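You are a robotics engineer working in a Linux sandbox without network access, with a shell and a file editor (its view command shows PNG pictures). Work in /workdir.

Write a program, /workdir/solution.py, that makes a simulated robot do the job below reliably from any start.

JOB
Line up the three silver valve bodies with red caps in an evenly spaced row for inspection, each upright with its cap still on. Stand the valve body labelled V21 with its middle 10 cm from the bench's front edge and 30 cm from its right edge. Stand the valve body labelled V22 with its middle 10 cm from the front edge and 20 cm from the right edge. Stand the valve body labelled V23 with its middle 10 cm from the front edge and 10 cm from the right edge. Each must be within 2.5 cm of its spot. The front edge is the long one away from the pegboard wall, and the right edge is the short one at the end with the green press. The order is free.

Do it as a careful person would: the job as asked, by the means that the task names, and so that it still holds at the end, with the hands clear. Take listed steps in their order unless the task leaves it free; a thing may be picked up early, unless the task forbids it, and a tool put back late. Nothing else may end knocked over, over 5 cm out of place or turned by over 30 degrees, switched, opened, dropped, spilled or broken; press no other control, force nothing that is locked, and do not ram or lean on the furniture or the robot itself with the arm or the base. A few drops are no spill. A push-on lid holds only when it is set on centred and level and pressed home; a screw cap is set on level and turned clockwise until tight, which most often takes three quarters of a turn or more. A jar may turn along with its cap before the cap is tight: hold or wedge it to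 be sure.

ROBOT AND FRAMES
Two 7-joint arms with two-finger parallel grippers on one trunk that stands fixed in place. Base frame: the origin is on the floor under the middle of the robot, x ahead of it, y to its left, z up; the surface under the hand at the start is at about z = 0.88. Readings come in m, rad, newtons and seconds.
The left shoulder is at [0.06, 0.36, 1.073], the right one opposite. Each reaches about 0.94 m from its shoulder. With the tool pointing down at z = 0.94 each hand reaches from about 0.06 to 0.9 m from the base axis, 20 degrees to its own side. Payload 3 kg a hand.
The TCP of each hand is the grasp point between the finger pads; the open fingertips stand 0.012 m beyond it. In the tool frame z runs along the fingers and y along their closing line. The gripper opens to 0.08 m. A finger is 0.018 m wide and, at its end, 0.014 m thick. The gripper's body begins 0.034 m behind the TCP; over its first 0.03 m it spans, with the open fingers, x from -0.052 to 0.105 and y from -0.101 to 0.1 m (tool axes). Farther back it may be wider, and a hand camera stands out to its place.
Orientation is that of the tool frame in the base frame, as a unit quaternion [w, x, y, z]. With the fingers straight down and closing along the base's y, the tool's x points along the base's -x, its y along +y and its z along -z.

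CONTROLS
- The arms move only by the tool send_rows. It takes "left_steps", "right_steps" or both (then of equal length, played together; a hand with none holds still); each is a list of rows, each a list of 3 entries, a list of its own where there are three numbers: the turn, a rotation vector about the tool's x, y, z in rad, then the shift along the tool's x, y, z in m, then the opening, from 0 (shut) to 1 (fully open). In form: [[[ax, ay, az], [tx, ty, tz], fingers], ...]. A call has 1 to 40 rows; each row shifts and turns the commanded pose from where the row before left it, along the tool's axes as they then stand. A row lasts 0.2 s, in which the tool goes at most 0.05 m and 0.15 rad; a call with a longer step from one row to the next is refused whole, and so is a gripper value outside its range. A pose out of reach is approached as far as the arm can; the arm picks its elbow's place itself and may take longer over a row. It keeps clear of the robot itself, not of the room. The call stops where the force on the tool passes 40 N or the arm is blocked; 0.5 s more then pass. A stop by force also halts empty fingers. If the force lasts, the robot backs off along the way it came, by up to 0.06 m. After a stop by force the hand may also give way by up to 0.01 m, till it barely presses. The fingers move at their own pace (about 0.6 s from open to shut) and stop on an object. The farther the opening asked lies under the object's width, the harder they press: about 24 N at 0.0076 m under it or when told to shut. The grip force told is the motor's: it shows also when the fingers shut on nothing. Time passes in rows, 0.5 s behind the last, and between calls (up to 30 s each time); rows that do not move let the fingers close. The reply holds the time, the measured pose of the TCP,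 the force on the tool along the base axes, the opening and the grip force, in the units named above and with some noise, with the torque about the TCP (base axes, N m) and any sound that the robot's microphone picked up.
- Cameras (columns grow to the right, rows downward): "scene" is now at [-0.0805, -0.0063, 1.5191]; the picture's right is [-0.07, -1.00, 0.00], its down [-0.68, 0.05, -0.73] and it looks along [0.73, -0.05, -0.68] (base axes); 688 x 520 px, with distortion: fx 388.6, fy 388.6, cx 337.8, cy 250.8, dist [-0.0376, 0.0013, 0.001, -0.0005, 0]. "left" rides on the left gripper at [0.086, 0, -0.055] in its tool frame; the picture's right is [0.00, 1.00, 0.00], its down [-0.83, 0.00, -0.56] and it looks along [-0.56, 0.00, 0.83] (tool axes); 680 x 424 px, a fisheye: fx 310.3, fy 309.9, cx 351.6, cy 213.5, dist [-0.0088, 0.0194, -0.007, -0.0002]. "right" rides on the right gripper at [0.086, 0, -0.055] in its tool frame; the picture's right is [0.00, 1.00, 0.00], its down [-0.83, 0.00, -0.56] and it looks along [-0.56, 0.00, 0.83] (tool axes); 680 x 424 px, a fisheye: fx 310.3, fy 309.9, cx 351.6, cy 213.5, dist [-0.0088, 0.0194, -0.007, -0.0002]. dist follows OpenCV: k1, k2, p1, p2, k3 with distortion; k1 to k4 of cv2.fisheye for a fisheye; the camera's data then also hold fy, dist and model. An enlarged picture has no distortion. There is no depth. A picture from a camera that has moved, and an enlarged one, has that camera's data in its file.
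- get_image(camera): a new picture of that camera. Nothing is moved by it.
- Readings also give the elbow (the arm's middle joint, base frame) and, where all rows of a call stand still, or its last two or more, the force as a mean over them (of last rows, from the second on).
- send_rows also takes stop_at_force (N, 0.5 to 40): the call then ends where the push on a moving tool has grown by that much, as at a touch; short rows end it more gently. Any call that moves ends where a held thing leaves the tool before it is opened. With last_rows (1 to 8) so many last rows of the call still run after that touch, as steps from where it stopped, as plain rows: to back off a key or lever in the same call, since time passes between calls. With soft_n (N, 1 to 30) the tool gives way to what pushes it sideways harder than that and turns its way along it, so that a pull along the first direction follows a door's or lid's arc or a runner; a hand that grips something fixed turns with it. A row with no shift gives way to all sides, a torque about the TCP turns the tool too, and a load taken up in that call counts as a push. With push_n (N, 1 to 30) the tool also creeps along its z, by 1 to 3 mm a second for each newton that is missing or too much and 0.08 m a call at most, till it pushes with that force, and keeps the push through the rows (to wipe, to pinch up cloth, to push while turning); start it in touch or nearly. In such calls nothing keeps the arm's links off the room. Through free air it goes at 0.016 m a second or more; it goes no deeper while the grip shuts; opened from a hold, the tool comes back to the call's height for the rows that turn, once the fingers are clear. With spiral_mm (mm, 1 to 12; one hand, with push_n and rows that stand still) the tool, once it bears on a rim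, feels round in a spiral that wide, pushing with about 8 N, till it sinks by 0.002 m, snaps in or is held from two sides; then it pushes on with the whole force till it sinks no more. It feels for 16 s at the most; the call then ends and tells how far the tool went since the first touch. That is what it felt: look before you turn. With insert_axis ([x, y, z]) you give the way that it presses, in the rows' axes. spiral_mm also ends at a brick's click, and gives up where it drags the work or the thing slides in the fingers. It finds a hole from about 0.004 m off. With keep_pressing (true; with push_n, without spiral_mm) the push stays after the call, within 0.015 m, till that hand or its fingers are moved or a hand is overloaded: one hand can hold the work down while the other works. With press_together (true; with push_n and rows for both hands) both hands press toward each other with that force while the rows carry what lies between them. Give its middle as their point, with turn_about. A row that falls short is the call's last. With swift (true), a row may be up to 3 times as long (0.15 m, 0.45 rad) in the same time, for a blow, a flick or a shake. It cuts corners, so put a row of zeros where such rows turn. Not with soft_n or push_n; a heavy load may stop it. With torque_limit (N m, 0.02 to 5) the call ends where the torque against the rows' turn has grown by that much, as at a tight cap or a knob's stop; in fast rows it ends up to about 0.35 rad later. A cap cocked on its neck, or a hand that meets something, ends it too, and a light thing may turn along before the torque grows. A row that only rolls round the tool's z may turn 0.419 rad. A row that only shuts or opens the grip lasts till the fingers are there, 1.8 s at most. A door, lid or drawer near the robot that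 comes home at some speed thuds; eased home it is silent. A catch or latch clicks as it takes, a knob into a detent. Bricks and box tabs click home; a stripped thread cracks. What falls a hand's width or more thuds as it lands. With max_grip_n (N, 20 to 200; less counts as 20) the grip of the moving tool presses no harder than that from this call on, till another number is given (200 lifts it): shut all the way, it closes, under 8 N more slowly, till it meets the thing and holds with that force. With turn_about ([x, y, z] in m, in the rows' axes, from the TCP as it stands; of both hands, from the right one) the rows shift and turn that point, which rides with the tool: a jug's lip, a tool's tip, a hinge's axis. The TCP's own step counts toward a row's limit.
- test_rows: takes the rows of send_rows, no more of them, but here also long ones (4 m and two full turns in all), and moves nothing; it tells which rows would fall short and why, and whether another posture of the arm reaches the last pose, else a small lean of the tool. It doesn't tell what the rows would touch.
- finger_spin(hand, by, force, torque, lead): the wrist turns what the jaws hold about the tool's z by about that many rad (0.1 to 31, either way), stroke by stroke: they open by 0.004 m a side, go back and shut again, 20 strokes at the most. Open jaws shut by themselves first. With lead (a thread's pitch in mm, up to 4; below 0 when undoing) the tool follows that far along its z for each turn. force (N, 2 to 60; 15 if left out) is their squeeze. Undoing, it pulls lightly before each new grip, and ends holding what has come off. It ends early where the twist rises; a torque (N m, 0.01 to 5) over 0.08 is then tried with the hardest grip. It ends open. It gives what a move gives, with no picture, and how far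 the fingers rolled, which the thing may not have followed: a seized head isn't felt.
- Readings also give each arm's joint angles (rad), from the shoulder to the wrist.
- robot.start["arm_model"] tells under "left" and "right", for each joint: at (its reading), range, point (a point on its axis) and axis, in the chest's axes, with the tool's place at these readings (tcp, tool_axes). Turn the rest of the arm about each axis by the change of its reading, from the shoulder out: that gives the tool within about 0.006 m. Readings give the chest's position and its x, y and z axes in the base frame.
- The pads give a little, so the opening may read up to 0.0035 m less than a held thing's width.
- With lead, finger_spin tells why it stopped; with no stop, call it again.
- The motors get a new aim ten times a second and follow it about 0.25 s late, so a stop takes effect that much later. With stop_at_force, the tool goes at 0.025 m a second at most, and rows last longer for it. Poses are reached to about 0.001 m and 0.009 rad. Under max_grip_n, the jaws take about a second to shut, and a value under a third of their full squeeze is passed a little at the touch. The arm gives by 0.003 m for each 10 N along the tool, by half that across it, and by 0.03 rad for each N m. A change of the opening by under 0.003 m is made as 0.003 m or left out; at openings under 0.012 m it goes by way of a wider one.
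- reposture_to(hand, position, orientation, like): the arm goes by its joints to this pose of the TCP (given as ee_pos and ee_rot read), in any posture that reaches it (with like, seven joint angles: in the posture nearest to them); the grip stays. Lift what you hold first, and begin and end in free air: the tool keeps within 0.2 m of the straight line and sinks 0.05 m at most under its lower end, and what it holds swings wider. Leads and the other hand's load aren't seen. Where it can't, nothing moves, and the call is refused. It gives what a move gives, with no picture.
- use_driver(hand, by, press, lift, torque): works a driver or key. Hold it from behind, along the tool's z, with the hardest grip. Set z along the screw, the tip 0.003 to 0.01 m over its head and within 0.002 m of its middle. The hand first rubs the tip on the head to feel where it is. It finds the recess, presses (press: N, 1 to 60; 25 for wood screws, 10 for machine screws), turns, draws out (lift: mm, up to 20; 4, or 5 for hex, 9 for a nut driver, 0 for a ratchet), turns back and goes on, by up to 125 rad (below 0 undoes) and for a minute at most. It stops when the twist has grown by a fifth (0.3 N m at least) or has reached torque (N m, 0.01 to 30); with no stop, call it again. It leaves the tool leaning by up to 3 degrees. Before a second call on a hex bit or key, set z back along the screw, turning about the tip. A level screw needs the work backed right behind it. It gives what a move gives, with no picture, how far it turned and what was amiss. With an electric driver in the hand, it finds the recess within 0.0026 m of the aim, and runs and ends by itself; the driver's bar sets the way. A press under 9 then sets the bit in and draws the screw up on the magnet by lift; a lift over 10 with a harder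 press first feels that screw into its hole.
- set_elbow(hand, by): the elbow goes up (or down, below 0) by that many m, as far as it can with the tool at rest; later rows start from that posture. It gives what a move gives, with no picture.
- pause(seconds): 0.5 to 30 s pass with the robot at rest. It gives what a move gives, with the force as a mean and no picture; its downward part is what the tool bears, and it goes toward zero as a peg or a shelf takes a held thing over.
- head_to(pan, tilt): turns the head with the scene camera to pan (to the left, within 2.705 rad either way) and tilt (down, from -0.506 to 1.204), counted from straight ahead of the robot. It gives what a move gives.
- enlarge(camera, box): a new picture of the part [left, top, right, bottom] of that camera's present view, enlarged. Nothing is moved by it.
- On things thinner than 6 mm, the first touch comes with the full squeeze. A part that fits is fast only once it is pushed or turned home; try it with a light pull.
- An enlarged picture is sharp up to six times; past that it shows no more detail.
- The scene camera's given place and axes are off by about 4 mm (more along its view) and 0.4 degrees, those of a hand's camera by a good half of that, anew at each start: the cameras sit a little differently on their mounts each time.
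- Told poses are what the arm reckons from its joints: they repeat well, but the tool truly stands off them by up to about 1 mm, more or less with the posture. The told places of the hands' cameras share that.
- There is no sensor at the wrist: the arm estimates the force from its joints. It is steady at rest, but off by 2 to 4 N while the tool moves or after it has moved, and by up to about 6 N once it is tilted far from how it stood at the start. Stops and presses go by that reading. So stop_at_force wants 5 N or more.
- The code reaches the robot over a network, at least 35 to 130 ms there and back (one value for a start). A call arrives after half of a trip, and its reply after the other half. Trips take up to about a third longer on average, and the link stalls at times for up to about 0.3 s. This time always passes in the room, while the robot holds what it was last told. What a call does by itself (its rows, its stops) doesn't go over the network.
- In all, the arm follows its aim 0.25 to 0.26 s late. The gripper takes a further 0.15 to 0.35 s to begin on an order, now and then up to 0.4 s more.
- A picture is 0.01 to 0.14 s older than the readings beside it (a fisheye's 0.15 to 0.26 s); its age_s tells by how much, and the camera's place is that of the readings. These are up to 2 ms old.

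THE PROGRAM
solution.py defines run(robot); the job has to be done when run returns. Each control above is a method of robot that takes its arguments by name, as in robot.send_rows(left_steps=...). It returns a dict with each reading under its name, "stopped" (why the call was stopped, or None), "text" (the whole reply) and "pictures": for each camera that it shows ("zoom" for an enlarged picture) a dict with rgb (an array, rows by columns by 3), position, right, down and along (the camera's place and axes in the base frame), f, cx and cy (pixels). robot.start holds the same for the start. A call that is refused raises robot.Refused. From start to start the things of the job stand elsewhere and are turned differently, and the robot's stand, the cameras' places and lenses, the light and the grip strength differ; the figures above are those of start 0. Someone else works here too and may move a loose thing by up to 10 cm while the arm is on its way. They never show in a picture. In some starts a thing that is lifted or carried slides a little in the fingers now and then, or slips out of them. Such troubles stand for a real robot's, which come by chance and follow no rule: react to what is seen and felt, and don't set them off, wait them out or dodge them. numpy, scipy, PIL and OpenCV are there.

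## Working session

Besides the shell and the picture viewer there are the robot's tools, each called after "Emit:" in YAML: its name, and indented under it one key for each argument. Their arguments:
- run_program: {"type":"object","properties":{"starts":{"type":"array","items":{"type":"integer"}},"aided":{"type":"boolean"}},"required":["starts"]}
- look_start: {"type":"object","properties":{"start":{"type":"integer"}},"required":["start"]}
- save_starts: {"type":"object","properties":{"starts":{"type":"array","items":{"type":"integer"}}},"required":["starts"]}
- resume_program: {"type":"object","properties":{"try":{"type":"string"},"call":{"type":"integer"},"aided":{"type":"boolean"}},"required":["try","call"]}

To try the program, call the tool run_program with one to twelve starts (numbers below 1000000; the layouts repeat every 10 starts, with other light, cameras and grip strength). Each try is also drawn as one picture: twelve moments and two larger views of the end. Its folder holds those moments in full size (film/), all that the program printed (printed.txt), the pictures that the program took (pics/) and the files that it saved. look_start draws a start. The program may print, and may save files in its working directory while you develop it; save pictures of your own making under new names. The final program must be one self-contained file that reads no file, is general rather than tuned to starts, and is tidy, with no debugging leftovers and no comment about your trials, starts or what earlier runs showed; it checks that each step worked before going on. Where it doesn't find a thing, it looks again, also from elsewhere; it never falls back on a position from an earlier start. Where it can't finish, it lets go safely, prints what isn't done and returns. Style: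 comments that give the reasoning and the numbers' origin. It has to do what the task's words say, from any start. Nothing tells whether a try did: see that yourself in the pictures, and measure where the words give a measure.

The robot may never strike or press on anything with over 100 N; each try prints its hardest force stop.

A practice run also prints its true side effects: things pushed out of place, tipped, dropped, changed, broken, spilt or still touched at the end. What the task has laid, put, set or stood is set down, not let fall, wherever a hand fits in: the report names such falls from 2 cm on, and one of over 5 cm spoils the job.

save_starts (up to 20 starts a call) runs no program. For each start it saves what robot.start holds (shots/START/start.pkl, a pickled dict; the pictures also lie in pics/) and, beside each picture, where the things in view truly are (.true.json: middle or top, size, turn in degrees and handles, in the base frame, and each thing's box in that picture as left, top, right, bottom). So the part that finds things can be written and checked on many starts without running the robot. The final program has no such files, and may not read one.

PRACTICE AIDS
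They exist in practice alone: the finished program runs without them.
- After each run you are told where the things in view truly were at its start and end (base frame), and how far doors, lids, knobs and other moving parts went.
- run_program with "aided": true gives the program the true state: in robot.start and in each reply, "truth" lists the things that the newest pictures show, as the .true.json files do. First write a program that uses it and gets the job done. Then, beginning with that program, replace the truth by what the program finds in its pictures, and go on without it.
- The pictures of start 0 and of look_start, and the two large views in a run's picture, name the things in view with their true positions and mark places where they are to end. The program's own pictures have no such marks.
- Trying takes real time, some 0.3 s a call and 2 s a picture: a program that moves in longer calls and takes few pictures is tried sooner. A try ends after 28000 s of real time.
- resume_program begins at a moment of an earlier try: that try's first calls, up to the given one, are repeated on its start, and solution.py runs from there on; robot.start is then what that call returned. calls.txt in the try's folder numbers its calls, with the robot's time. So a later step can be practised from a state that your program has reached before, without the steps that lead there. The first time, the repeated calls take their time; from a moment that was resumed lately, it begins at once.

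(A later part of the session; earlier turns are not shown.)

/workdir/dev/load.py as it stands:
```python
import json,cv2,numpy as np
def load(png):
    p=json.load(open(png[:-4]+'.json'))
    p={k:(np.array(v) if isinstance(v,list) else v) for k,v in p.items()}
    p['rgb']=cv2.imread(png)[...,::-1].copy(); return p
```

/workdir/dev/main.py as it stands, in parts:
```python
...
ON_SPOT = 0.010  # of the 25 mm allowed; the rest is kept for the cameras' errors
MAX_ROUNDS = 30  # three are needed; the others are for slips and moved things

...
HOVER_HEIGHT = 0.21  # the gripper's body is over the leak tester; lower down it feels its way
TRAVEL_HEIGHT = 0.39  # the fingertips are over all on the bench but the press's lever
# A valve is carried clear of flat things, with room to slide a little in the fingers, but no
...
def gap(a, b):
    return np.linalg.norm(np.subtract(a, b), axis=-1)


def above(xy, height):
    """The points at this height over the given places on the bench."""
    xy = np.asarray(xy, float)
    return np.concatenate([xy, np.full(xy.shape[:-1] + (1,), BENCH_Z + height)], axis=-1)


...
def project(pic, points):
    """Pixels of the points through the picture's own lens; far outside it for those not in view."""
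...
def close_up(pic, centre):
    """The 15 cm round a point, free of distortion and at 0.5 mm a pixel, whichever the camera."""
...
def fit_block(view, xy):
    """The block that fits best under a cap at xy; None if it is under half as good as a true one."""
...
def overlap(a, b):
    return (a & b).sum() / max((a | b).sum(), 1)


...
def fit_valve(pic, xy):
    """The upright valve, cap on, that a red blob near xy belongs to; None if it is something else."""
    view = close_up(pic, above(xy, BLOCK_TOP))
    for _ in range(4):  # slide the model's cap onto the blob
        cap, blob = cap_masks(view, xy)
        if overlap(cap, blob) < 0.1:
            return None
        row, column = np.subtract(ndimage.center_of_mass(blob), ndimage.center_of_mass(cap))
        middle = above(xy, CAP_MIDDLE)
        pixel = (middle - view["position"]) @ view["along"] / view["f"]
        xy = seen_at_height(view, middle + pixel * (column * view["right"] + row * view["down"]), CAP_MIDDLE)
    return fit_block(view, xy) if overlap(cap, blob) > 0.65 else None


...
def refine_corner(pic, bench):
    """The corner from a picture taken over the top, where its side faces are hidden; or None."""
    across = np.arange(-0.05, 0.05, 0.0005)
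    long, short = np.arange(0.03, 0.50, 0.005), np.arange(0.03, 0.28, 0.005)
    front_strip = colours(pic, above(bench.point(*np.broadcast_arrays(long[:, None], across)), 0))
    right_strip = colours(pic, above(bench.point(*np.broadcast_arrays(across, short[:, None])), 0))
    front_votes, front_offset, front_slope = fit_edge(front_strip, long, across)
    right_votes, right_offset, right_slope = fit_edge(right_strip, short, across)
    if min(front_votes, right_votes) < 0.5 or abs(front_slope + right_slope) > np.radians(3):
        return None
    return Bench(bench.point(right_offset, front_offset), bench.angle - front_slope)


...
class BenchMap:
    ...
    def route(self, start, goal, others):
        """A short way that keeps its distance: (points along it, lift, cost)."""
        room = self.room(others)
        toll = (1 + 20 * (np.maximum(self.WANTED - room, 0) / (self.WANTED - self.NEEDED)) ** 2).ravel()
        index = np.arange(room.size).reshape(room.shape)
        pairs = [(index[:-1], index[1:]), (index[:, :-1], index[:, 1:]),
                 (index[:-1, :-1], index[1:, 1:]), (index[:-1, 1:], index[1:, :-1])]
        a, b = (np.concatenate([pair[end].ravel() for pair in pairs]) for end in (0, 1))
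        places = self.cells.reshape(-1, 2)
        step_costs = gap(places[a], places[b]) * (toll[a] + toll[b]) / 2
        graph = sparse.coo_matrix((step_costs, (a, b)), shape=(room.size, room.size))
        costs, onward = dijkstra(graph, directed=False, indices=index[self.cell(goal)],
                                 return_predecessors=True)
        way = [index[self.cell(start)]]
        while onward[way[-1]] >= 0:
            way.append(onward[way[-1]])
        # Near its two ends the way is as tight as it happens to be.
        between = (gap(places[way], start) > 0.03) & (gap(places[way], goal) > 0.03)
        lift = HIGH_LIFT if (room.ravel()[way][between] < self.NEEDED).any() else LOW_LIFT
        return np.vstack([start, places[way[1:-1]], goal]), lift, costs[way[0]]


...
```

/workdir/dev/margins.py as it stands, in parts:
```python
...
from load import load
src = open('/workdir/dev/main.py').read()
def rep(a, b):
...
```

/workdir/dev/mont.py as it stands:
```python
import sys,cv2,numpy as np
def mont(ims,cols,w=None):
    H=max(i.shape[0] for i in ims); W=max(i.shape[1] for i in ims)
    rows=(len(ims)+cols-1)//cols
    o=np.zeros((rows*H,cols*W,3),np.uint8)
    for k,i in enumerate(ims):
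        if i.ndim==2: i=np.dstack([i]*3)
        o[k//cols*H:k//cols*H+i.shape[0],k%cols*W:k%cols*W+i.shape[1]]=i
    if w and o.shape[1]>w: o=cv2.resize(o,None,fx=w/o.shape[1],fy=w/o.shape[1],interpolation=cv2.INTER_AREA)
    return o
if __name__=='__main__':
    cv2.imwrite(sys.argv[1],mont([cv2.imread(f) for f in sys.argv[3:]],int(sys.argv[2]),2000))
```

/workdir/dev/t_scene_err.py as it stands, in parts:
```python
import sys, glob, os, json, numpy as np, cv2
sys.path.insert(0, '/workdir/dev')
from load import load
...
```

```bash
cd /workdir && python3 - <<'E'
s = open('dev/main.py').read()
def rep(a, b, n=1):
    global s
    assert s.count(a) == n, (a, s.count(a))
    s = s.replace(a, b)
rep("MAX_ROUNDS = 30  # three are needed; the others are for slips and moved things",
    "MAX_ROUNDS = 30  # three moves and two checks are needed; the rest are for slips and moved things")
rep("# the fingertips are over all on the bench but the press's lever",
    "# the fingertips clear everything on the bench but the press's lever")
rep('''        # Near its two ends the way is as tight as it happens to be.
''', '''        # Within 3 cm of its two ends the way is as tight as it happens to be.
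''')
rep('''    if min(front_votes, right_votes) < 0.5 or abs(front_slope + right_slope) > np.radians(3):
''', '''    # Both edges have to show over half their length, and to be square to each other.
    if min(front_votes, right_votes) < 0.5 or abs(front_slope + right_slope) > np.radians(3):
''')
rep('''    return fit_block(view, xy) if overlap(cap, blob) > 0.65 else None
''', '''    # A cap fills 0.9 of its outline; red handles and buttons of a like size, under half.
    return fit_block(view, xy) if overlap(cap, blob) > 0.65 else None
''')
open('dev/main.py', 'w').write(s)
E
cp dev/main.py solution.py && python3 -m py_compile solution.py && (python3 -m pyflakes solution.py 2>/dev/null; true) && grep -nE "open\(|truth|debug|TODO|start [0-9]|trial" solution.py; md5sum solution.py
```

```text
0b51335cca4105abaa29fb68a5159722  solution.py
```

Emit:
run_program:
  starts: [410,421,432,443,454,465,476,487,498,509,7316,90218]

```text
start 410: the program ran to its end; ended at 216 s after 136 calls; force stops 0; side effects: none; picture: runs/020_start410/film.png
truly, at the start (base frame, m): dispensing valve body middle [0.618, 0.011, 0.916], turned -115.0 degrees; workbench top top [1.188, 0.438, 0.88], turned -135.0 degrees; dispensing valve body middle [0.675, 0.181, 0.916], turned -165.0 degrees; dispensing valve body middle [0.717, 0.068, 0.916], turned -135.0 degrees; bronze bush middle [0.537, -0.156, 0.912], slid to 0.0 (shut 0.0, open 0.01); stem guide block middle [0.537, -0.156, 0.895], turned -141.0 degrees; press ram middle [0.619, -0.272, 1.043], slid to 0.0 (shut 0.0, open 0.026); dust cap middle [0.675, 0.18, 0.948], turned -165.0 degrees; bronze bush middle [0.601, -0.099, 0.912], slid to 0.0 (shut 0.0, open 0.01); stem guide block middle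 [0.601, -0.099, 0.895], turned -127.0 degrees; dust cap middle [0.619, 0.011, 0.948], turned -115.0 degrees; press lever middle [0.621, -0.352, 1.164], turned to -0.0 degrees (shut 0.0, open 105.0); dust cap middle [0.718, 0.067, 0.948], turned -135.0 degrees; vent button middle [0.754, -0.159, 0.932], slid to -0.0 (shut 0.0, open 0.003); test button middle [0.799, -0.113, 0.932], slid to -0.0 (shut 0.0, open 0.003); hex key middle [0.831, 0.131, 0.881], turned -130.0 degrees
truly, at the end (base frame, m): dispensing valve body middle [0.493, 0.071, 0.916], turned -135.0 degrees; workbench top top [1.188, 0.438, 0.88], turned -135.0 degrees; dispensing valve body middle [0.422, -0.001, 0.916], turned -135.0 degrees; dispensing valve body middle [0.352, -0.071, 0.916], turned -135.0 degrees
truly, parts that move: bronze bush slides from 0 (shut) to 10 (open) mm: 0 at the start, 0 to 0 on the way, 0 at the end; press ram slides from 0 (shut) to 26 (open) mm: 0 at the start, 0 to 0 on the way, 0 at the end; press lever turns from 0 (shut) to 105 (open) degrees: -0 at the start, -0 to -0 on the way, -0 at the end; vent button slides from 0 (shut) to 3 (open) mm: -0 at the start, -0 to -0 on the way, -0 at the end; test button slides from 0 (shut) to 3 (open) mm: -0 at the start, -0 to -0 on the way, -0 at the end; pressure regulator knob turns from 0 (shut) to 270 (open) degrees: 0 at the start, 0 to 0 on the way, 0 at the end; tester power switch turns from -25 (shut) to 25 (open) degrees: -25 at the start, -25 to -25 on the way, -25 at the end; clamp pad slides from 0 (shut) to 3 (open) mm: -0 at the start, -0 to -0 on the way, -0 at the end
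V21: in place, 30.3 cm from the right edge and 10.0 cm from the front edge
V22: in place, 20.1 cm from the right edge and 10.1 cm from the front edge
V23: in place, 10.0 cm from the right edge and 10.1 cm from the front edge

start 421: the program ran to its end; ended at 214 s after 134 calls; force stops 0; side effects: none; picture: runs/020_start421/film.png
truly, at the start (base frame, m): dispensing valve body middle [0.65, 0.0, 0.916], turned -115.0 degrees; workbench top top [1.223, 0.474, 0.88], turned -135.0 degrees; dispensing valve body middle [0.707, 0.17, 0.916], turned -165.0 degrees; dispensing valve body middle [0.749, 0.057, 0.916], turned -135.0 degrees; press ram middle [0.654, -0.237, 1.043], slid to 0.0 (shut 0.0, open 0.026); press lever middle [0.656, -0.317, 1.164], turned to -0.0 degrees (shut 0.0, open 105.0); bronze bush middle [0.569, -0.166, 0.912], slid to 0.0 (shut 0.0, open 0.01); stem guide block middle [0.569, -0.166, 0.895], turned -141.0 degrees; bronze bush middle [0.633, -0.11, 0.912], slid to 0.0 (shut 0.0, open 0.01); stem guide block middle [0.633, -0.11, 0.895], turned -127.0 degrees; dust cap middle [0.651, 0.0, 0.948], turned -115.0 degrees; dust cap middle [0.707, 0.17, 0.948], turned -165.0 degrees; vent button middle [0.789, -0.123, 0.932], slid to -0.0 (shut 0.0, open 0.003); dust cap middle [0.75, 0.057, 0.948], turned -135.0 degrees; test button middle [0.835, -0.078, 0.932], slid to -0.0 (shut 0.0, open 0.003); pressure regulator knob middle [0.916, -0.071, 1.094], turned to 0.0 degrees (shut 0.0, open 270.0)
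truly, at the end (base frame, m): dispensing valve body middle [0.529, 0.107, 0.916], turned -135.0 degrees; workbench top top [1.223, 0.474, 0.88], turned -135.0 degrees; dispensing valve body middle [0.459, 0.035, 0.916], turned -135.0 degrees; dispensing valve body middle [0.387, -0.035, 0.916], turned -135.0 degrees
truly, parts that move: press ram slides from 0 (shut) to 26 (open) mm: 0 at the start, 0 to 0 on the way, 0 at the end; press lever turns from 0 (shut) to 105 (open) degrees: -0 at the start, -0 to -0 on the way, -0 at the end; bronze bush slides from 0 (shut) to 10 (open) mm: 0 at the start, 0 to 0 on the way, 0 at the end; vent button slides from 0 (shut) to 3 (open) mm: -0 at the start, -0 to -0 on the way, -0 at the end; test button slides from 0 (shut) to 3 (open) mm: -0 at the start, -0 to -0 on the way, -0 at the end; pressure regulator knob turns from 0 (shut) to 270 (open) degrees: 0 at the start, 0 to 0 on the way, 0 at the end; tester power switch turns from -25 (shut) to 25 (open) degrees: -25 at the start, -25 to -25 on the way, -25 at the end; clamp pad slides from 0 (shut) to 3 (open) mm: -0 at the start, -0 to -0 on the way, -0 at the end
V21: in place, 30.0 cm from the right edge and 9.9 cm from the front edge
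V22: in place, 19.9 cm from the right edge and 10.1 cm from the front edge
V23: in place, 9.9 cm from the right edge and 10.0 cm from the front edge

start 432: the program ran to its end; ended at 267 s after 179 calls; force stops 0; side effects: none; picture: runs/020_start432/film.png
truly, at the start (base frame, m): dispensing valve body middle [0.628, -0.05, 0.916], turned -115.0 degrees; workbench top top [1.259, 0.438, 0.88], turned -135.0 degrees; dispensing valve body middle [0.685, 0.12, 0.916], turned -165.0 degrees; dispensing valve body middle [0.727, 0.007, 0.916], turned -135.0 degrees; press ram middle [0.689, -0.272, 1.043], slid to 0.0 (shut 0.0, open 0.026); bronze bush middle [0.547, -0.216, 0.912], slid to 0.0 (shut 0.0, open 0.01); bronze bush middle [0.611, -0.16, 0.912], slid to 0.0 (shut 0.0, open 0.01); stem guide block middle [0.547, -0.216, 0.895], turned -141.0 degrees; dust cap middle [0.629, -0.05, 0.948], turned -115.0 degrees; stem guide block middle [0.611, -0.16, 0.895], turned -127.0 degrees; press lever middle [0.692, -0.352, 1.164], turned to -0.0 degrees (shut 0.0, open 105.0); dust cap middle [0.685, 0.12, 0.948], turned -165.0 degrees; dust cap middle [0.728, 0.006, 0.948], turned -135.0 degrees; vent button middle [0.825, -0.159, 0.932], slid to -0.0 (shut 0.0, open 0.003); test button middle [0.87, -0.113, 0.932], slid to -0.0 (shut 0.0, open 0.003); pressure regulator knob middle [0.952, -0.106, 1.094], turned to 0.0 degrees (shut 0.0, open 270.0)
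truly, at the end (base frame, m): dispensing valve body middle [0.569, 0.073, 0.916], turned -135.0 degrees; workbench top top [1.259, 0.438, 0.88], turned -135.0 degrees; dispensing valve body middle [0.497, 0.003, 0.916], turned -135.0 degrees; dispensing valve body middle [0.426, -0.068, 0.916], turned -135.0 degrees
truly, parts that move: press ram slides from 0 (shut) to 26 (open) mm: 0 at the start, 0 to 0 on the way, 0 at the end; bronze bush slides from 0 (shut) to 10 (open) mm: 0 at the start, 0 to 0 on the way, 0 at the end; press lever turns from 0 (shut) to 105 (open) degrees: -0 at the start, -0 to -0 on the way, -0 at the end; vent button slides from 0 (shut) to 3 (open) mm: -0 at the start, -0 to -0 on the way, -0 at the end; test button slides from 0 (shut) to 3 (open) mm: -0 at the start, -0 to -0 on the way, -0 at the end; pressure regulator knob turns from 0 (shut) to 270 (open) degrees: 0 at the start, 0 to 0 on the way, 0 at the end; tester power switch turns from -25 (shut) to 25 (open) degrees: -25 at the start, -25 to -25 on the way, -25 at the end; top tool cabinet drawer slides from 0 (shut) to 475 (open) mm: 0 at the start, 0 to 0 on the way, 0 at the end
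V21: it slipped or met something on the way
V22: it slipped or met something on the way
V21: in place, 29.9 cm from the right edge and 10.0 cm from the front edge
V22: in place, 20.0 cm from the right edge and 9.8 cm from the front edge
V23: in place, 10.2 cm from the right edge and 9.9 cm from the front edge

start 443: the program ran to its end; ended at 221 s after 140 calls; force stops 0; side effects: none; picture: runs/020_start443/film.png
truly, at the start (base frame, m): dispensing valve body middle [0.617, 0.01, 0.916], turned -115.0 degrees; workbench top top [1.153, 0.403, 0.88], turned -135.0 degrees; dispensing valve body middle [0.674, 0.18, 0.916], turned -165.0 degrees; dispensing valve body middle [0.716, 0.066, 0.916], turned -135.0 degrees; press ram middle [0.583, -0.307, 1.043], slid to 0.0 (shut 0.0, open 0.026); bronze bush middle [0.536, -0.157, 0.912], slid to 0.0 (shut 0.0, open 0.01); stem guide block middle [0.536, -0.157, 0.895], turned -141.0 degrees; bronze bush middle [0.6, -0.1, 0.912], slid to 0.0 (shut 0.0, open 0.01); press lever middle [0.586, -0.388, 1.164], turned to -0.0 degrees (shut 0.0, open 105.0); stem guide block middle [0.6, -0.1, 0.895], turned -127.0 degrees; dust cap middle [0.674, 0.179, 0.948], turned -165.0 degrees; vent button middle [0.719, -0.194, 0.932], slid to -0.0 (shut 0.0, open 0.003); dust cap middle [0.617, 0.009, 0.948], turned -115.0 degrees; test button middle [0.764, -0.149, 0.932], slid to -0.0 (shut 0.0, open 0.003); dust cap middle [0.716, 0.066, 0.948], turned -135.0 degrees; ink pad middle [0.841, 0.431, 0.886], turned -135.0 degrees
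truly, at the end (base frame, m): dispensing valve body middle [0.459, 0.036, 0.916], turned -135.0 degrees; workbench top top [1.153, 0.403, 0.88], turned -135.0 degrees; dispensing valve body middle [0.389, -0.035, 0.916], turned -135.0 degrees; dispensing valve body middle [0.317, -0.106, 0.916], turned -135.0 degrees; press lever middle [0.586, -0.388, 1.164], turned to -0.0 degrees (shut 0.0, open 105.0)
truly, parts that move: press ram slides from 0 (shut) to 26 (open) mm: 0 at the start, 0 to 0 on the way, 0 at the end; bronze bush slides from 0 (shut) to 10 (open) mm: 0 at the start, 0 to 0 on the way, 0 at the end; press lever turns from 0 (shut) to 105 (open) degrees: -0 at the start, -0 to -0 on the way, -0 at the end; vent button slides from 0 (shut) to 3 (open) mm: -0 at the start, -0 to -0 on the way, -0 at the end; test button slides from 0 (shut) to 3 (open) mm: -0 at the start, -0 to -0 on the way, -0 at the end; pressure regulator knob turns from 0 (shut) to 270 (open) degrees: 0 at the start, 0 to 0 on the way, 0 at the end; tester power switch turns from -25 (shut) to 25 (open) degrees: -25 at the start, -25 to -25 on the way, -25 at the end; top tool cabinet drawer slides from 0 (shut) to 475 (open) mm: 0 at the start, 0 to 0 on the way, 0 at the end
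V21: in place, 30.0 cm from the right edge and 9.9 cm from the front edge
V22: in place, 20.0 cm from the right edge and 10.0 cm from the front edge
V23: in place, 9.9 cm from the right edge and 10.0 cm from the front edge

start 454: the program ran to its end; ended at 199 s after 130 calls; force stops 0; side effects: none; picture: runs/020_start454/film.png
truly, at the start (base frame, m): dispensing valve body middle [0.549, 0.031, 0.916], turned -115.0 degrees; workbench top top [1.188, 0.438, 0.88], turned -135.0 degrees; dispensing valve body middle [0.606, 0.201, 0.916], turned -165.0 degrees; dispensing valve body middle [0.648, 0.087, 0.916], turned -135.0 degrees; press ram middle [0.619, -0.272, 1.043], slid to 0.0 (shut 0.0, open 0.026); dust cap middle [0.606, 0.2, 0.948], turned -165.0 degrees; press lever middle [0.621, -0.352, 1.164], turned to -0.0 degrees (shut 0.0, open 105.0); vent button middle [0.754, -0.159, 0.932], slid to -0.0 (shut 0.0, open 0.003); bronze bush middle [0.532, -0.079, 0.912], slid to 0.0 (shut 0.0, open 0.01); pressure regulator knob middle [0.881, -0.106, 1.094], turned to 0.0 degrees (shut 0.0, open 270.0); dust cap middle [0.549, 0.03, 0.948], turned -115.0 degrees; test button middle [0.799, -0.113, 0.932], slid to -0.0 (shut 0.0, open 0.003); stem guide block middle [0.532, -0.079, 0.895], turned -127.0 degrees; bronze bush middle [0.468, -0.136, 0.912], slid to 0.0 (shut 0.0, open 0.01); dust cap middle [0.648, 0.087, 0.948], turned -135.0 degrees; stem guide block middle [0.468, -0.136, 0.895], turned -141.0 degrees
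truly, at the end (base frame, m): dispensing valve body middle [0.493, 0.07, 0.916], turned -135.0 degrees; workbench top top [1.188, 0.438, 0.88], turned -135.0 degrees; dispensing valve body middle [0.423, -0.001, 0.916], turned -135.0 degrees; dispensing valve body middle [0.352, -0.072, 0.916], turned -135.0 degrees
truly, parts that move: press ram slides from 0 (shut) to 26 (open) mm: 0 at the start, 0 to 0 on the way, 0 at the end; press lever turns from 0 (shut) to 105 (open) degrees: -0 at the start, -0 to -0 on the way, -0 at the end; vent button slides from 0 (shut) to 3 (open) mm: -0 at the start, -0 to -0 on the way, -0 at the end; bronze bush slides from 0 (shut) to 10 (open) mm: 0 at the start, 0 to 0 on the way, 0 at the end; pressure regulator knob turns from 0 (shut) to 270 (open) degrees: 0 at the start, 0 to 0 on the way, 0 at the end; test button slides from 0 (shut) to 3 (open) mm: -0 at the start, -0 to -0 on the way, -0 at the end; tester power switch turns from -25 (shut) to 25 (open) degrees: -25 at the start, -25 to -25 on the way, -25 at the end; top tool cabinet drawer slides from 0 (shut) to 475 (open) mm: 0 at the start, 0 to 0 on the way, 0 at the end
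V21: in place, 29.8 cm from the right edge and 9.9 cm from the front edge
V22: in place, 19.9 cm from the right edge and 10.0 cm from the front edge
V23: in place, 9.8 cm from the right edge and 10.0 cm from the front edge

start 465: the program ran to its end; ended at 213 s after 137 calls; force stops 0; side effects: none; picture: runs/020_start465/film.png
truly, at the start (base frame, m): dispensing valve body middle [0.661, -0.017, 0.916], turned -115.0 degrees; workbench top top [1.223, 0.403, 0.88], turned -135.0 degrees; dispensing valve body middle [0.718, 0.153, 0.916], turned -165.0 degrees; dispensing valve body middle [0.76, 0.04, 0.916], turned -135.0 degrees; press lever middle [0.656, -0.388, 1.164], turned to -0.0 degrees (shut 0.0, open 105.0); press ram middle [0.654, -0.307, 1.043], slid to 0.0 (shut 0.0, open 0.026); bronze bush middle [0.58, -0.184, 0.912], slid to 0.0 (shut 0.0, open 0.01); stem guide block middle [0.58, -0.184, 0.895], turned -141.0 degrees; vent button middle [0.79, -0.194, 0.932], slid to -0.0 (shut 0.0, open 0.003); bronze bush middle [0.643, -0.127, 0.912], slid to 0.0 (shut 0.0, open 0.01); dust cap middle [0.718, 0.152, 0.948], turned -165.0 degrees; stem guide block middle [0.643, -0.127, 0.895], turned -127.0 degrees; air valve lever middle [0.957, -0.295, 1.162], turned to 0.0 degrees (shut 0.0, open 90.0); test button middle [0.835, -0.149, 0.932], slid to -0.0 (shut 0.0, open 0.003); dust cap middle [0.661, -0.018, 0.948], turned -115.0 degrees; pressure regulator knob middle [0.916, -0.141, 1.094], turned to 0.0 degrees (shut 0.0, open 270.0)
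truly, at the end (base frame, m): dispensing valve body middle [0.529, 0.035, 0.916], turned -135.0 degrees; workbench top top [1.223, 0.403, 0.88], turned -135.0 degrees; dispensing valve body middle [0.458, -0.036, 0.916], turned -135.0 degrees; dispensing valve body middle [0.387, -0.106, 0.916], turned -135.0 degrees
truly, parts that move: press lever turns from 0 (shut) to 105 (open) degrees: -0 at the start, -0 to -0 on the way, -0 at the end; press ram slides from 0 (shut) to 26 (open) mm: 0 at the start, 0 to 0 on the way, 0 at the end; bronze bush slides from 0 (shut) to 10 (open) mm: 0 at the start, 0 to 0 on the way, 0 at the end; vent button slides from 0 (shut) to 3 (open) mm: -0 at the start, -0 to -0 on the way, -0 at the end; air valve lever turns from 0 (shut) to 90 (open) degrees: 0 at the start, 0 to 0 on the way, 0 at the end; test button slides from 0 (shut) to 3 (open) mm: -0 at the start, -0 to -0 on the way, -0 at the end; pressure regulator knob turns from 0 (shut) to 270 (open) degrees: 0 at the start, 0 to 0 on the way, 0 at the end; tester power switch turns from -25 (shut) to 25 (open) degrees: -25 at the start, -25 to -25 on the way, -25 at the end
V21: in place, 29.9 cm from the right edge and 10.0 cm from the front edge
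V22: in place, 19.8 cm from the right edge and 10.0 cm from the front edge
V23: in place, 9.9 cm from the right edge and 9.9 cm from the front edge

start 476: the program ran to its end; ended at 273 s after 183 calls; force stops 0; side effects: none; picture: runs/020_start476/film.png
truly, at the start (base frame, m): dispensing valve body middle [0.579, -0.07, 0.916], turned -115.0 degrees; workbench top top [1.153, 0.403, 0.88], turned -135.0 degrees; dispensing valve body middle [0.636, 0.1, 0.916], turned -165.0 degrees; dispensing valve body middle [0.678, -0.014, 0.916], turned -135.0 degrees; press lever middle [0.585, -0.388, 1.164], turned to -0.0 degrees (shut 0.0, open 105.0); press ram middle [0.583, -0.308, 1.043], slid to 0.0 (shut 0.0, open 0.026); bronze bush middle [0.499, -0.237, 0.912], slid to 0.0 (shut 0.0, open 0.01); dust cap middle [0.636, 0.099, 0.948], turned -165.0 degrees; stem guide block middle [0.499, -0.237, 0.895], turned -141.0 degrees; bronze bush middle [0.562, -0.18, 0.912], slid to 0.0 (shut 0.0, open 0.01); stem guide block middle [0.562, -0.18, 0.895], turned -127.0 degrees; dust cap middle [0.58, -0.071, 0.948], turned -115.0 degrees; vent button middle [0.719, -0.194, 0.932], slid to -0.0 (shut 0.0, open 0.003); dust cap middle [0.679, -0.014, 0.948], turned -135.0 degrees; test button middle [0.764, -0.149, 0.932], slid to -0.0 (shut 0.0, open 0.003); pressure regulator knob middle [0.846, -0.141, 1.094], turned to 0.0 degrees (shut 0.0, open 270.0)
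truly, at the end (base frame, m): dispensing valve body middle [0.456, 0.033, 0.916], turned -135.0 degrees; workbench top top [1.153, 0.403, 0.88], turned -135.0 degrees; dispensing valve body middle [0.385, -0.037, 0.916], turned -135.0 degrees; dispensing valve body middle [0.314, -0.107, 0.916], turned -135.0 degrees; press lever middle [0.585, -0.388, 1.164], turned to -0.0 degrees (shut 0.0, open 105.0)
truly, parts that move: press lever turns from 0 (shut) to 105 (open) degrees: -0 at the start, -0 to -0 on the way, -0 at the end; press ram slides from 0 (shut) to 26 (open) mm: 0 at the start, 0 to 0 on the way, 0 at the end; bronze bush slides from 0 (shut) to 10 (open) mm: 0 at the start, 0 to 0 on the way, 0 at the end; vent button slides from 0 (shut) to 3 (open) mm: -0 at the start, -0 to -0 on the way, -0 at the end; test button slides from 0 (shut) to 3 (open) mm: -0 at the start, -0 to -0 on the way, -0 at the end; pressure regulator knob turns from 0 (shut) to 270 (open) degrees: 0 at the start, 0 to 0 on the way, 0 at the end; air valve lever turns from 0 (shut) to 90 (open) degrees: 0 at the start, 0 to 0 on the way, 0 at the end; tester power switch turns from -25 (shut) to 25 (open) degrees: -25 at the start, -25 to -25 on the way, -25 at the end
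V23: it slipped or met something on the way
V23: it slipped or met something on the way
V21: in place, 29.9 cm from the right edge and 10.0 cm from the front edge
V22: in place, 19.8 cm from the right edge and 10.0 cm from the front edge
V23: in place, 9.8 cm from the right edge and 10.0 cm from the front edge

start 487: the program ran to its end; ended at 204 s after 129 calls; force stops 0; side effects: none; picture: runs/020_start487/film.png
truly, at the start (base frame, m): dispensing valve body middle [0.516, -0.092, 0.916], turned -115.0 degrees; workbench top top [1.153, 0.403, 0.88], turned -135.0 degrees; dispensing valve body middle [0.573, 0.079, 0.916], turned -165.0 degrees; dispensing valve body middle [0.615, -0.035, 0.916], turned -135.0 degrees; press ram middle [0.583, -0.307, 1.043], slid to 0.0 (shut 0.0, open 0.026); press lever middle [0.586, -0.388, 1.164], turned to -0.0 degrees (shut 0.0, open 105.0); dust cap middle [0.573, 0.078, 0.948], turned -165.0 degrees; dust cap middle [0.516, -0.092, 0.948], turned -115.0 degrees; bronze bush middle [0.499, -0.201, 0.912], slid to 0.0 (shut 0.0, open 0.01); bronze bush middle [0.435, -0.258, 0.912], slid to 0.0 (shut 0.0, open 0.01); stem guide block middle [0.499, -0.201, 0.895], turned -127.0 degrees; stem guide block middle [0.435, -0.258, 0.895], turned -141.0 degrees; dust cap middle [0.615, -0.035, 0.948], turned -135.0 degrees; hex key middle [0.795, 0.096, 0.881], turned -130.0 degrees; vent button middle [0.719, -0.194, 0.932], slid to -0.0 (shut 0.0, open 0.003); clamp pad middle [0.934, -0.022, 1.075], slid to -0.0 (shut 0.0, open 0.003)
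truly, at the end (base frame, m): dispensing valve body middle [0.457, 0.035, 0.916], turned -135.0 degrees; workbench top top [1.153, 0.403, 0.88], turned -135.0 degrees; dispensing valve body middle [0.387, -0.036, 0.916], turned -135.0 degrees; dispensing valve body middle [0.316, -0.105, 0.916], turned -135.0 degrees; press lever middle [0.586, -0.388, 1.164], turned to -0.0 degrees (shut 0.0, open 105.0)
truly, parts that move: press ram slides from 0 (shut) to 26 (open) mm: 0 at the start, 0 to 0 on the way, 0 at the end; press lever turns from 0 (shut) to 105 (open) degrees: -0 at the start, -0 to -0 on the way, -0 at the end; bronze bush slides from 0 (shut) to 10 (open) mm: 0 at the start, 0 to 0 on the way, 0 at the end; vent button slides from 0 (shut) to 3 (open) mm: -0 at the start, -0 to -0 on the way, -0 at the end; clamp pad slides from 0 (shut) to 3 (open) mm: -0 at the start, -0 to -0 on the way, -0 at the end; test button slides from 0 (shut) to 3 (open) mm: -0 at the start, -0 to -0 on the way, -0 at the end; pressure regulator knob turns from 0 (shut) to 270 (open) degrees: 0 at the start, 0 to 0 on the way, 0 at the end; tester power switch turns from -25 (shut) to 25 (open) degrees: -25 at the start, -25 to -25 on the way, -25 at the end
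V21: in place, 30.2 cm from the right edge and 10.0 cm from the front edge
V22: in place, 20.1 cm from the right edge and 10.1 cm from the front edge
V23: in place, 10.1 cm from the right edge and 10.0 cm from the front edge

start 498: the program ran to its end; ended at 201 s after 129 calls; force stops 0; side effects: none; picture: runs/020_start498/film.png
truly, at the start (base frame, m): dispensing valve body middle [0.509, 0.0, 0.916], turned -115.0 degrees; workbench top top [1.153, 0.403, 0.88], turned -135.0 degrees; dispensing valve body middle [0.566, 0.17, 0.916], turned -165.0 degrees; dispensing valve body middle [0.608, 0.056, 0.916], turned -135.0 degrees; press ram middle [0.583, -0.307, 1.043], slid to 0.0 (shut 0.0, open 0.026); press lever middle [0.586, -0.388, 1.164], turned to -0.0 degrees (shut 0.0, open 105.0); dust cap middle [0.566, 0.169, 0.948], turned -165.0 degrees; vent button middle [0.719, -0.194, 0.932], slid to -0.0 (shut 0.0, open 0.003); air valve lever middle [0.886, -0.295, 1.162], turned to 0.0 degrees (shut 0.0, open 90.0); pressure regulator knob middle [0.846, -0.141, 1.094], turned to 0.0 degrees (shut 0.0, open 270.0); test button middle [0.764, -0.149, 0.932], slid to -0.0 (shut 0.0, open 0.003); dust cap middle [0.609, 0.056, 0.948], turned -135.0 degrees; bronze bush middle [0.492, -0.11, 0.912], slid to 0.0 (shut 0.0, open 0.01); bronze bush middle [0.429, -0.167, 0.912], slid to 0.0 (shut 0.0, open 0.01); dust cap middle [0.51, -0.001, 0.948], turned -115.0 degrees; stem guide block middle [0.492, -0.11, 0.895], turned -127.0 degrees
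truly, at the end (base frame, m): dispensing valve body middle [0.461, 0.038, 0.916], turned -135.0 degrees; workbench top top [1.153, 0.403, 0.88], turned -135.0 degrees; dispensing valve body middle [0.39, -0.032, 0.916], turned -135.0 degrees; dispensing valve body middle [0.319, -0.104, 0.916], turned -135.0 degrees; press lever middle [0.586, -0.388, 1.164], turned to -0.0 degrees (shut 0.0, open 105.0)
truly, parts that move: press ram slides from 0 (shut) to 26 (open) mm: 0 at the start, 0 to 0 on the way, 0 at the end; press lever turns from 0 (shut) to 105 (open) degrees: -0 at the start, -0 to -0 on the way, -0 at the end; vent button slides from 0 (shut) to 3 (open) mm: -0 at the start, -0 to -0 on the way, -0 at the end; air valve lever turns from 0 (shut) to 90 (open) degrees: 0 at the start, 0 to 0 on the way, 0 at the end; pressure regulator knob turns from 0 (shut) to 270 (open) degrees: 0 at the start, 0 to 0 on the way, 0 at the end; test button slides from 0 (shut) to 3 (open) mm: -0 at the start, -0 to -0 on the way, -0 at the end; bronze bush slides from 0 (shut) to 10 (open) mm: 0 at the start, 0 to 0 on the way, 0 at the end; tester power switch turns from -25 (shut) to 25 (open) degrees: -25 at the start, -25 to -25 on the way, -25 at the end
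V21: in place, 29.9 cm from the right edge and 9.8 cm from the front edge
V22: in place, 20.1 cm from the right edge and 9.8 cm from the front edge
V23: in place, 10.1 cm from the right edge and 9.8 cm from the front edge

start 509: the program ran to its end; ended at 220 s after 138 calls; force stops 0; side effects: none; picture: runs/020_start509/film.png
truly, at the start (base frame, m): dispensing valve body middle [0.607, 0.0, 0.916], turned -115.0 degrees; workbench top top [1.153, 0.403, 0.88], turned -135.0 degrees; dispensing valve body middle [0.664, 0.171, 0.916], turned -165.0 degrees; dispensing valve body middle [0.707, 0.057, 0.916], turned -135.0 degrees; press ram middle [0.583, -0.307, 1.043], slid to 0.0 (shut 0.0, open 0.026); press lever middle [0.586, -0.388, 1.164], turned to -0.0 degrees (shut 0.0, open 105.0); bronze bush middle [0.527, -0.166, 0.912], slid to 0.0 (shut 0.0, open 0.01); bronze bush middle [0.59, -0.109, 0.912], slid to 0.0 (shut 0.0, open 0.01); stem guide block middle [0.527, -0.166, 0.895], turned -141.0 degrees; stem guide block middle [0.59, -0.109, 0.895], turned -127.0 degrees; dust cap middle [0.665, 0.17, 0.948], turned -165.0 degrees; vent button middle [0.719, -0.194, 0.932], slid to -0.0 (shut 0.0, open 0.003); dust cap middle [0.608, 0.0, 0.948], turned -115.0 degrees; test button middle [0.764, -0.149, 0.932], slid to -0.0 (shut 0.0, open 0.003); dust cap middle [0.707, 0.057, 0.948], turned -135.0 degrees; tester power switch middle [0.813, -0.089, 0.928], turned to -25.0 degrees (shut -25.0, open 25.0)
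truly, at the end (base frame, m): dispensing valve body middle [0.459, 0.036, 0.916], turned -135.0 degrees; workbench top top [1.153, 0.403, 0.88], turned -135.0 degrees; dispensing valve body middle [0.388, -0.034, 0.916], turned -135.0 degrees; dispensing valve body middle [0.318, -0.105, 0.916], turned -135.0 degrees; press lever middle [0.586, -0.388, 1.164], turned to -0.0 degrees (shut 0.0, open 105.0)
truly, parts that move: press ram slides from 0 (shut) to 26 (open) mm: 0 at the start, 0 to 0 on the way, 0 at the end; press lever turns from 0 (shut) to 105 (open) degrees: -0 at the start, -0 to -0 on the way, -0 at the end; bronze bush slides from 0 (shut) to 10 (open) mm: 0 at the start, 0 to 0 on the way, 0 at the end; vent button slides from 0 (shut) to 3 (open) mm: -0 at the start, -0 to -0 on the way, -0 at the end; test button slides from 0 (shut) to 3 (open) mm: -0 at the start, -0 to -0 on the way, -0 at the end; tester power switch turns from -25 (shut) to 25 (open) degrees: -25 at the start, -25 to -25 on the way, -25 at the end; clamp pad slides from 0 (shut) to 3 (open) mm: -0 at the start, -0 to -0 on the way, -0 at the end; clamp bar turns from -3 (shut) to 90 (open) degrees: 82 at the start, 82 to 82 on the way, 82 at the end
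V21: in place, 29.9 cm from the right edge and 10.0 cm from the front edge
V22: in place, 20.1 cm from the right edge and 9.9 cm from the front edge
V23: in place, 10.1 cm from the right edge and 9.9 cm from the front edge

start 7316: the program ran to its end; ended at 206 s after 134 calls; force stops 0; side effects: none; picture: runs/020_start7316/film.png
truly, at the start (base frame, m): dispensing valve body middle [0.579, -0.07, 0.916], turned -115.0 degrees; workbench top top [1.153, 0.403, 0.88], turned -135.0 degrees; dispensing valve body middle [0.636, 0.1, 0.916], turned -165.0 degrees; dispensing valve body middle [0.678, -0.014, 0.916], turned -135.0 degrees; press ram middle [0.583, -0.307, 1.043], slid to 0.0 (shut 0.0, open 0.026); dust cap middle [0.636, 0.099, 0.948], turned -165.0 degrees; press lever middle [0.586, -0.388, 1.164], turned to -0.0 degrees (shut 0.0, open 105.0); dust cap middle [0.58, -0.071, 0.948], turned -115.0 degrees; bronze bush middle [0.562, -0.18, 0.912], slid to 0.0 (shut 0.0, open 0.01); bronze bush middle [0.499, -0.237, 0.912], slid to 0.0 (shut 0.0, open 0.01); stem guide block middle [0.562, -0.18, 0.895], turned -127.0 degrees; stem guide block middle [0.499, -0.237, 0.895], turned -141.0 degrees; vent button middle [0.719, -0.194, 0.932], slid to -0.0 (shut 0.0, open 0.003); dust cap middle [0.679, -0.014, 0.948], turned -135.0 degrees; hex key middle [0.795, 0.096, 0.881], turned -130.0 degrees; test button middle [0.764, -0.149, 0.932], slid to -0.0 (shut 0.0, open 0.003)
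truly, at the end (base frame, m): dispensing valve body middle [0.456, 0.033, 0.916], turned -135.0 degrees; workbench top top [1.153, 0.403, 0.88], turned -135.0 degrees; dispensing valve body middle [0.384, -0.037, 0.916], turned -135.0 degrees; dispensing valve body middle [0.314, -0.109, 0.916], turned -135.0 degrees; press lever middle [0.586, -0.388, 1.164], turned to -0.0 degrees (shut 0.0, open 105.0)
truly, parts that move: press ram slides from 0 (shut) to 26 (open) mm: 0 at the start, 0 to 0 on the way, 0 at the end; press lever turns from 0 (shut) to 105 (open) degrees: -0 at the start, -0 to -0 on the way, -0 at the end; bronze bush slides from 0 (shut) to 10 (open) mm: 0 at the start, 0 to 0 on the way, 0 at the end; vent button slides from 0 (shut) to 3 (open) mm: -0 at the start, -0 to -0 on the way, -0 at the end; test button slides from 0 (shut) to 3 (open) mm: -0 at the start, -0 to -0 on the way, -0 at the end; pressure regulator knob turns from 0 (shut) to 270 (open) degrees: 0 at the start, 0 to 0 on the way, 0 at the end; tester power switch turns from -25 (shut) to 25 (open) degrees: -25 at the start, -25 to -25 on the way, -25 at the end; clamp pad slides from 0 (shut) to 3 (open) mm: -0 at the start, -0 to -0 on the way, -0 at the end
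V21: in place, 29.9 cm from the right edge and 10.0 cm from the front edge
V22: in place, 19.8 cm from the right edge and 10.0 cm from the front edge
V23: in place, 9.7 cm from the right edge and 10.1 cm from the front edge

start 90218: the program ran to its end; ended at 307 s after 206 calls; force stops 0; side effects: none; picture: runs/020_start90218/film.png
truly, at the start (base frame, m): dispensing valve body middle [0.509, 0.0, 0.916], turned -115.0 degrees; workbench top top [1.153, 0.403, 0.88], turned -135.0 degrees; dispensing valve body middle [0.566, 0.17, 0.916], turned -165.0 degrees; dispensing valve body middle [0.608, 0.056, 0.916], turned -135.0 degrees; press ram middle [0.583, -0.307, 1.043], slid to 0.0 (shut 0.0, open 0.026); bronze bush middle [0.429, -0.167, 0.912], slid to 0.0 (shut 0.0, open 0.01); bronze bush middle [0.492, -0.11, 0.912], slid to 0.0 (shut 0.0, open 0.01); stem guide block middle [0.429, -0.167, 0.895], turned -141.0 degrees; stem guide block middle [0.492, -0.11, 0.895], turned -127.0 degrees; dust cap middle [0.566, 0.169, 0.948], turned -165.0 degrees; press lever middle [0.586, -0.388, 1.164], turned to -0.0 degrees (shut 0.0, open 105.0); dust cap middle [0.51, -0.001, 0.948], turned -115.0 degrees; vent button middle [0.719, -0.194, 0.932], slid to -0.0 (shut 0.0, open 0.003); dust cap middle [0.609, 0.056, 0.948], turned -135.0 degrees; test button middle [0.764, -0.149, 0.932], slid to -0.0 (shut 0.0, open 0.003); pressure regulator knob middle [0.846, -0.141, 1.094], turned to 0.0 degrees (shut 0.0, open 270.0)
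truly, at the end (base frame, m): dispensing valve body middle [0.459, 0.036, 0.916], turned -135.0 degrees; workbench top top [1.153, 0.403, 0.88], turned -135.0 degrees; dispensing valve body middle [0.388, -0.036, 0.916], turned -135.0 degrees; dispensing valve body middle [0.317, -0.106, 0.916], turned -135.0 degrees; press lever middle [0.586, -0.388, 1.164], turned to -0.0 degrees (shut 0.0, open 105.0)
truly, parts that move: press ram slides from 0 (shut) to 26 (open) mm: 0 at the start, 0 to 0 on the way, 0 at the end; bronze bush slides from 0 (shut) to 10 (open) mm: 0 at the start, 0 to 0 on the way, 0 at the end; press lever turns from 0 (shut) to 105 (open) degrees: -0 at the start, -0 to -0 on the way, -0 at the end; vent button slides from 0 (shut) to 3 (open) mm: -0 at the start, -0 to -0 on the way, -0 at the end; test button slides from 0 (shut) to 3 (open) mm: -0 at the start, -0 to -0 on the way, -0 at the end; pressure regulator knob turns from 0 (shut) to 270 (open) degrees: 0 at the start, 0 to 0 on the way, 0 at the end; tester power switch turns from -25 (shut) to 25 (open) degrees: -25 at the start, -25 to -25 on the way, -25 at the end; air valve lever turns from 0 (shut) to 90 (open) degrees: 0 at the start, 0 to 0 on the way, 0 at the end
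V23: it slipped or met something on the way
V22: it slipped or met something on the way
V22: it slipped or met something on the way
V21: in place, 29.9 cm from the right edge and 9.9 cm from the front edge
V22: in place, 19.9 cm from the right edge and 10.0 cm from the front edge
V23: in place, 9.9 cm from the right edge and 9.9 cm from the front edge
```

```bash
cd /workdir && cat > dev/final_check.py <<'E'
import sys, glob, numpy as np, cv2
sys.path.insert(0, '/workdir/dev')
from load import load
import main as M
from mont import mont
top = {0:(1.188,0.438),4:(1.188,0.438),1:(1.223,0.474),2:(1.259,0.438),5:(1.223,0.403)}
ends = {410:[(.493,.071),(.422,-.001),(.352,-.071)],421:[(.529,.107),(.459,.035),(.387,-.035)],432:[(.569,.073),(.497,.003),(.426,-.068)],
443:[(.459,.036),(.389,-.035),(.317,-.106)],454:[(.493,.07),(.423,-.001),(.352,-.072)],465:[(.529,.035),(.458,-.036),(.387,-.106)],
476:[(.456,.033),(.385,-.037),(.314,-.107)],487:[(.457,.035),(.387,-.036),(.316,-.105)],498:[(.461,.038),(.39,-.032),(.319,-.104)],
509:[(.459,.036),(.388,-.034),(.318,-.105)],7316:[(.456,.033),(.384,-.037),(.314,-.109)],90218:[(.459,.036),(.388,-.036),(.317,-.106)]}
ims = []
for n, e in ends.items():
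    G = np.array([(0.495,0.071),(0.424,0.0),(0.354,-0.071)]) + top.get(n % 10, (1.153,0.403)) - np.array([1.188,0.438])
    print(n, np.round(M.gap(e, G) * 1000, 1))
    zs = sorted(glob.glob('/workdir/runs/020_start%d/pics/*_zoom.png' % n))[-4:]
    row = []
    for g in G:
        pics = [load(z) for z in zs]
        pic = min(pics, key=lambda p: M.gap(M.project(p, M.above(g, 0.04)), np.array(p['rgb'].shape[1::-1]) / 2))
        row.append(cv2.resize(M.close_up(pic, M.above(g, 0.035))['rgb'][40:260, 50:250].astype(np.uint8)[..., ::-1], (150, 165), interpolation=cv2.INTER_AREA))
    im = np.hstack(row + [np.zeros((165, 8, 3), np.uint8)]); cv2.putText(im, str(n), (3, 14), 0, 0.5, (255, 0, 0), 2); ims.append(im)
cv2.imwrite('/workdir/dev/final.png', mont(ims, 3))
E
python3 dev/final_check.py; cmp solution.py runs/020_start410/solution.py && echo "solution.py is the file that was tried"
```

```text
410 [2.  2.2 2. ]
421 [1. 1. 2.]
432 [3.6 3.6 3.2]
443 [1. 0. 2.]
454 [2.2 1.4 2.2]
465 [1.4 1.4 2. ]
476 [5.  4.5 5.1]
487 [3.2 2.2 3.2]
498 [2.2 3.2 2. ]
509 [1.  1.4 1.4]
7316 [5.  5.4 5.8]
90218 [1.  1.4 2. ]
solution.py is the file that was tried
```

View /workdir/dev/final.png

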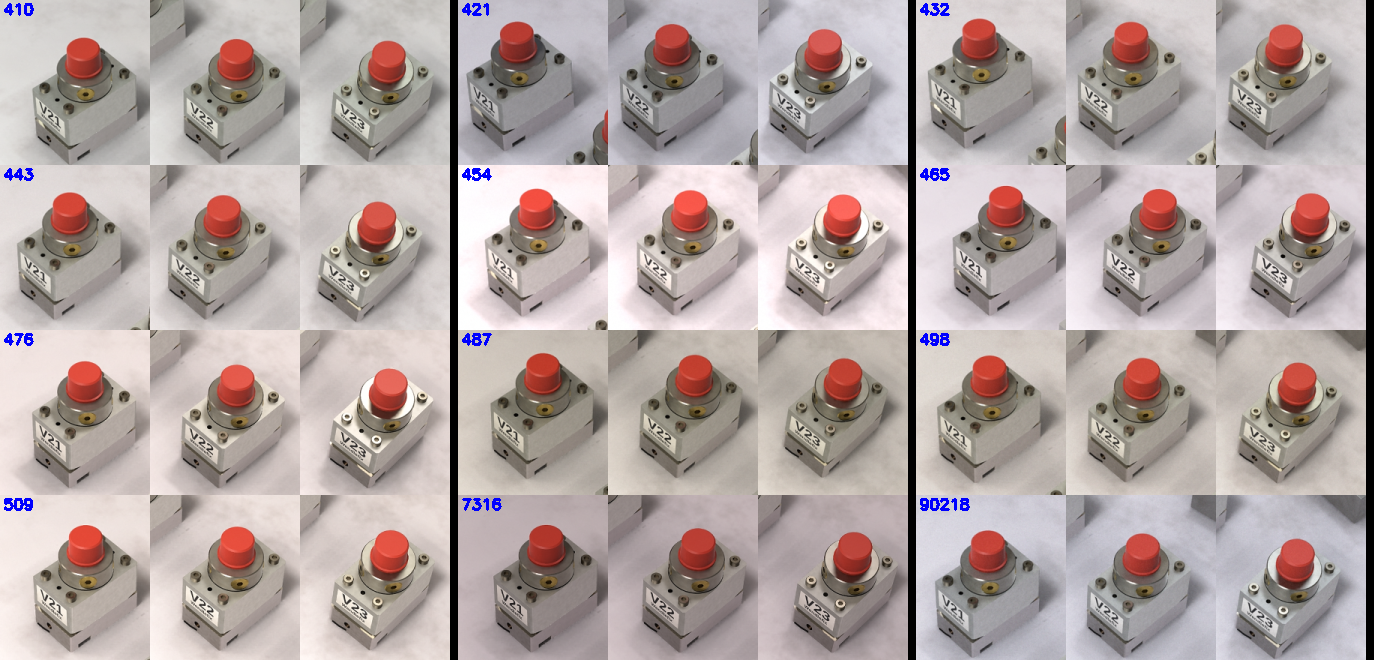

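View /workdir/runs/020_start90218/film.png

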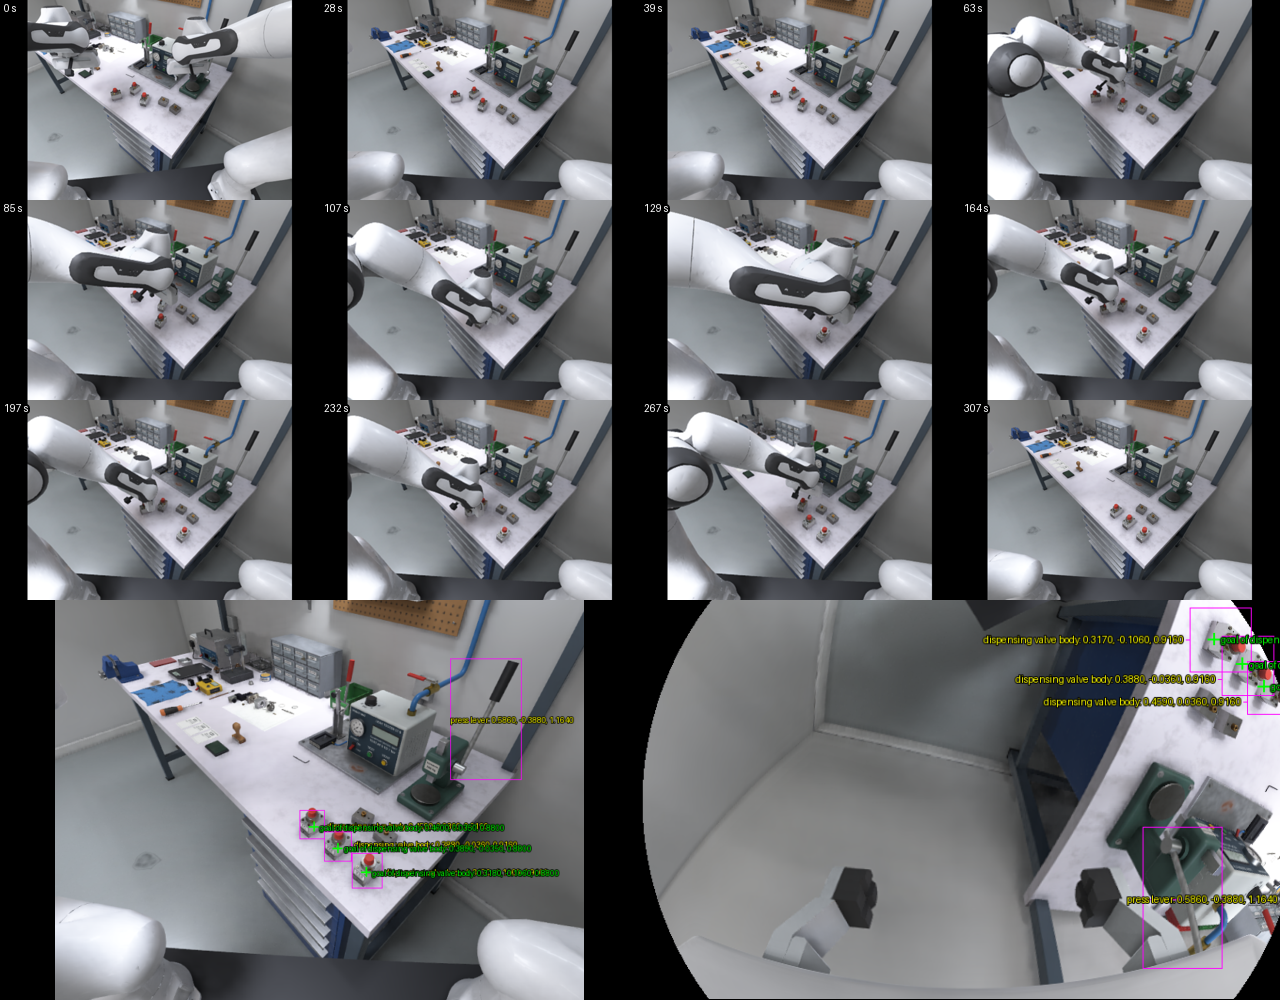

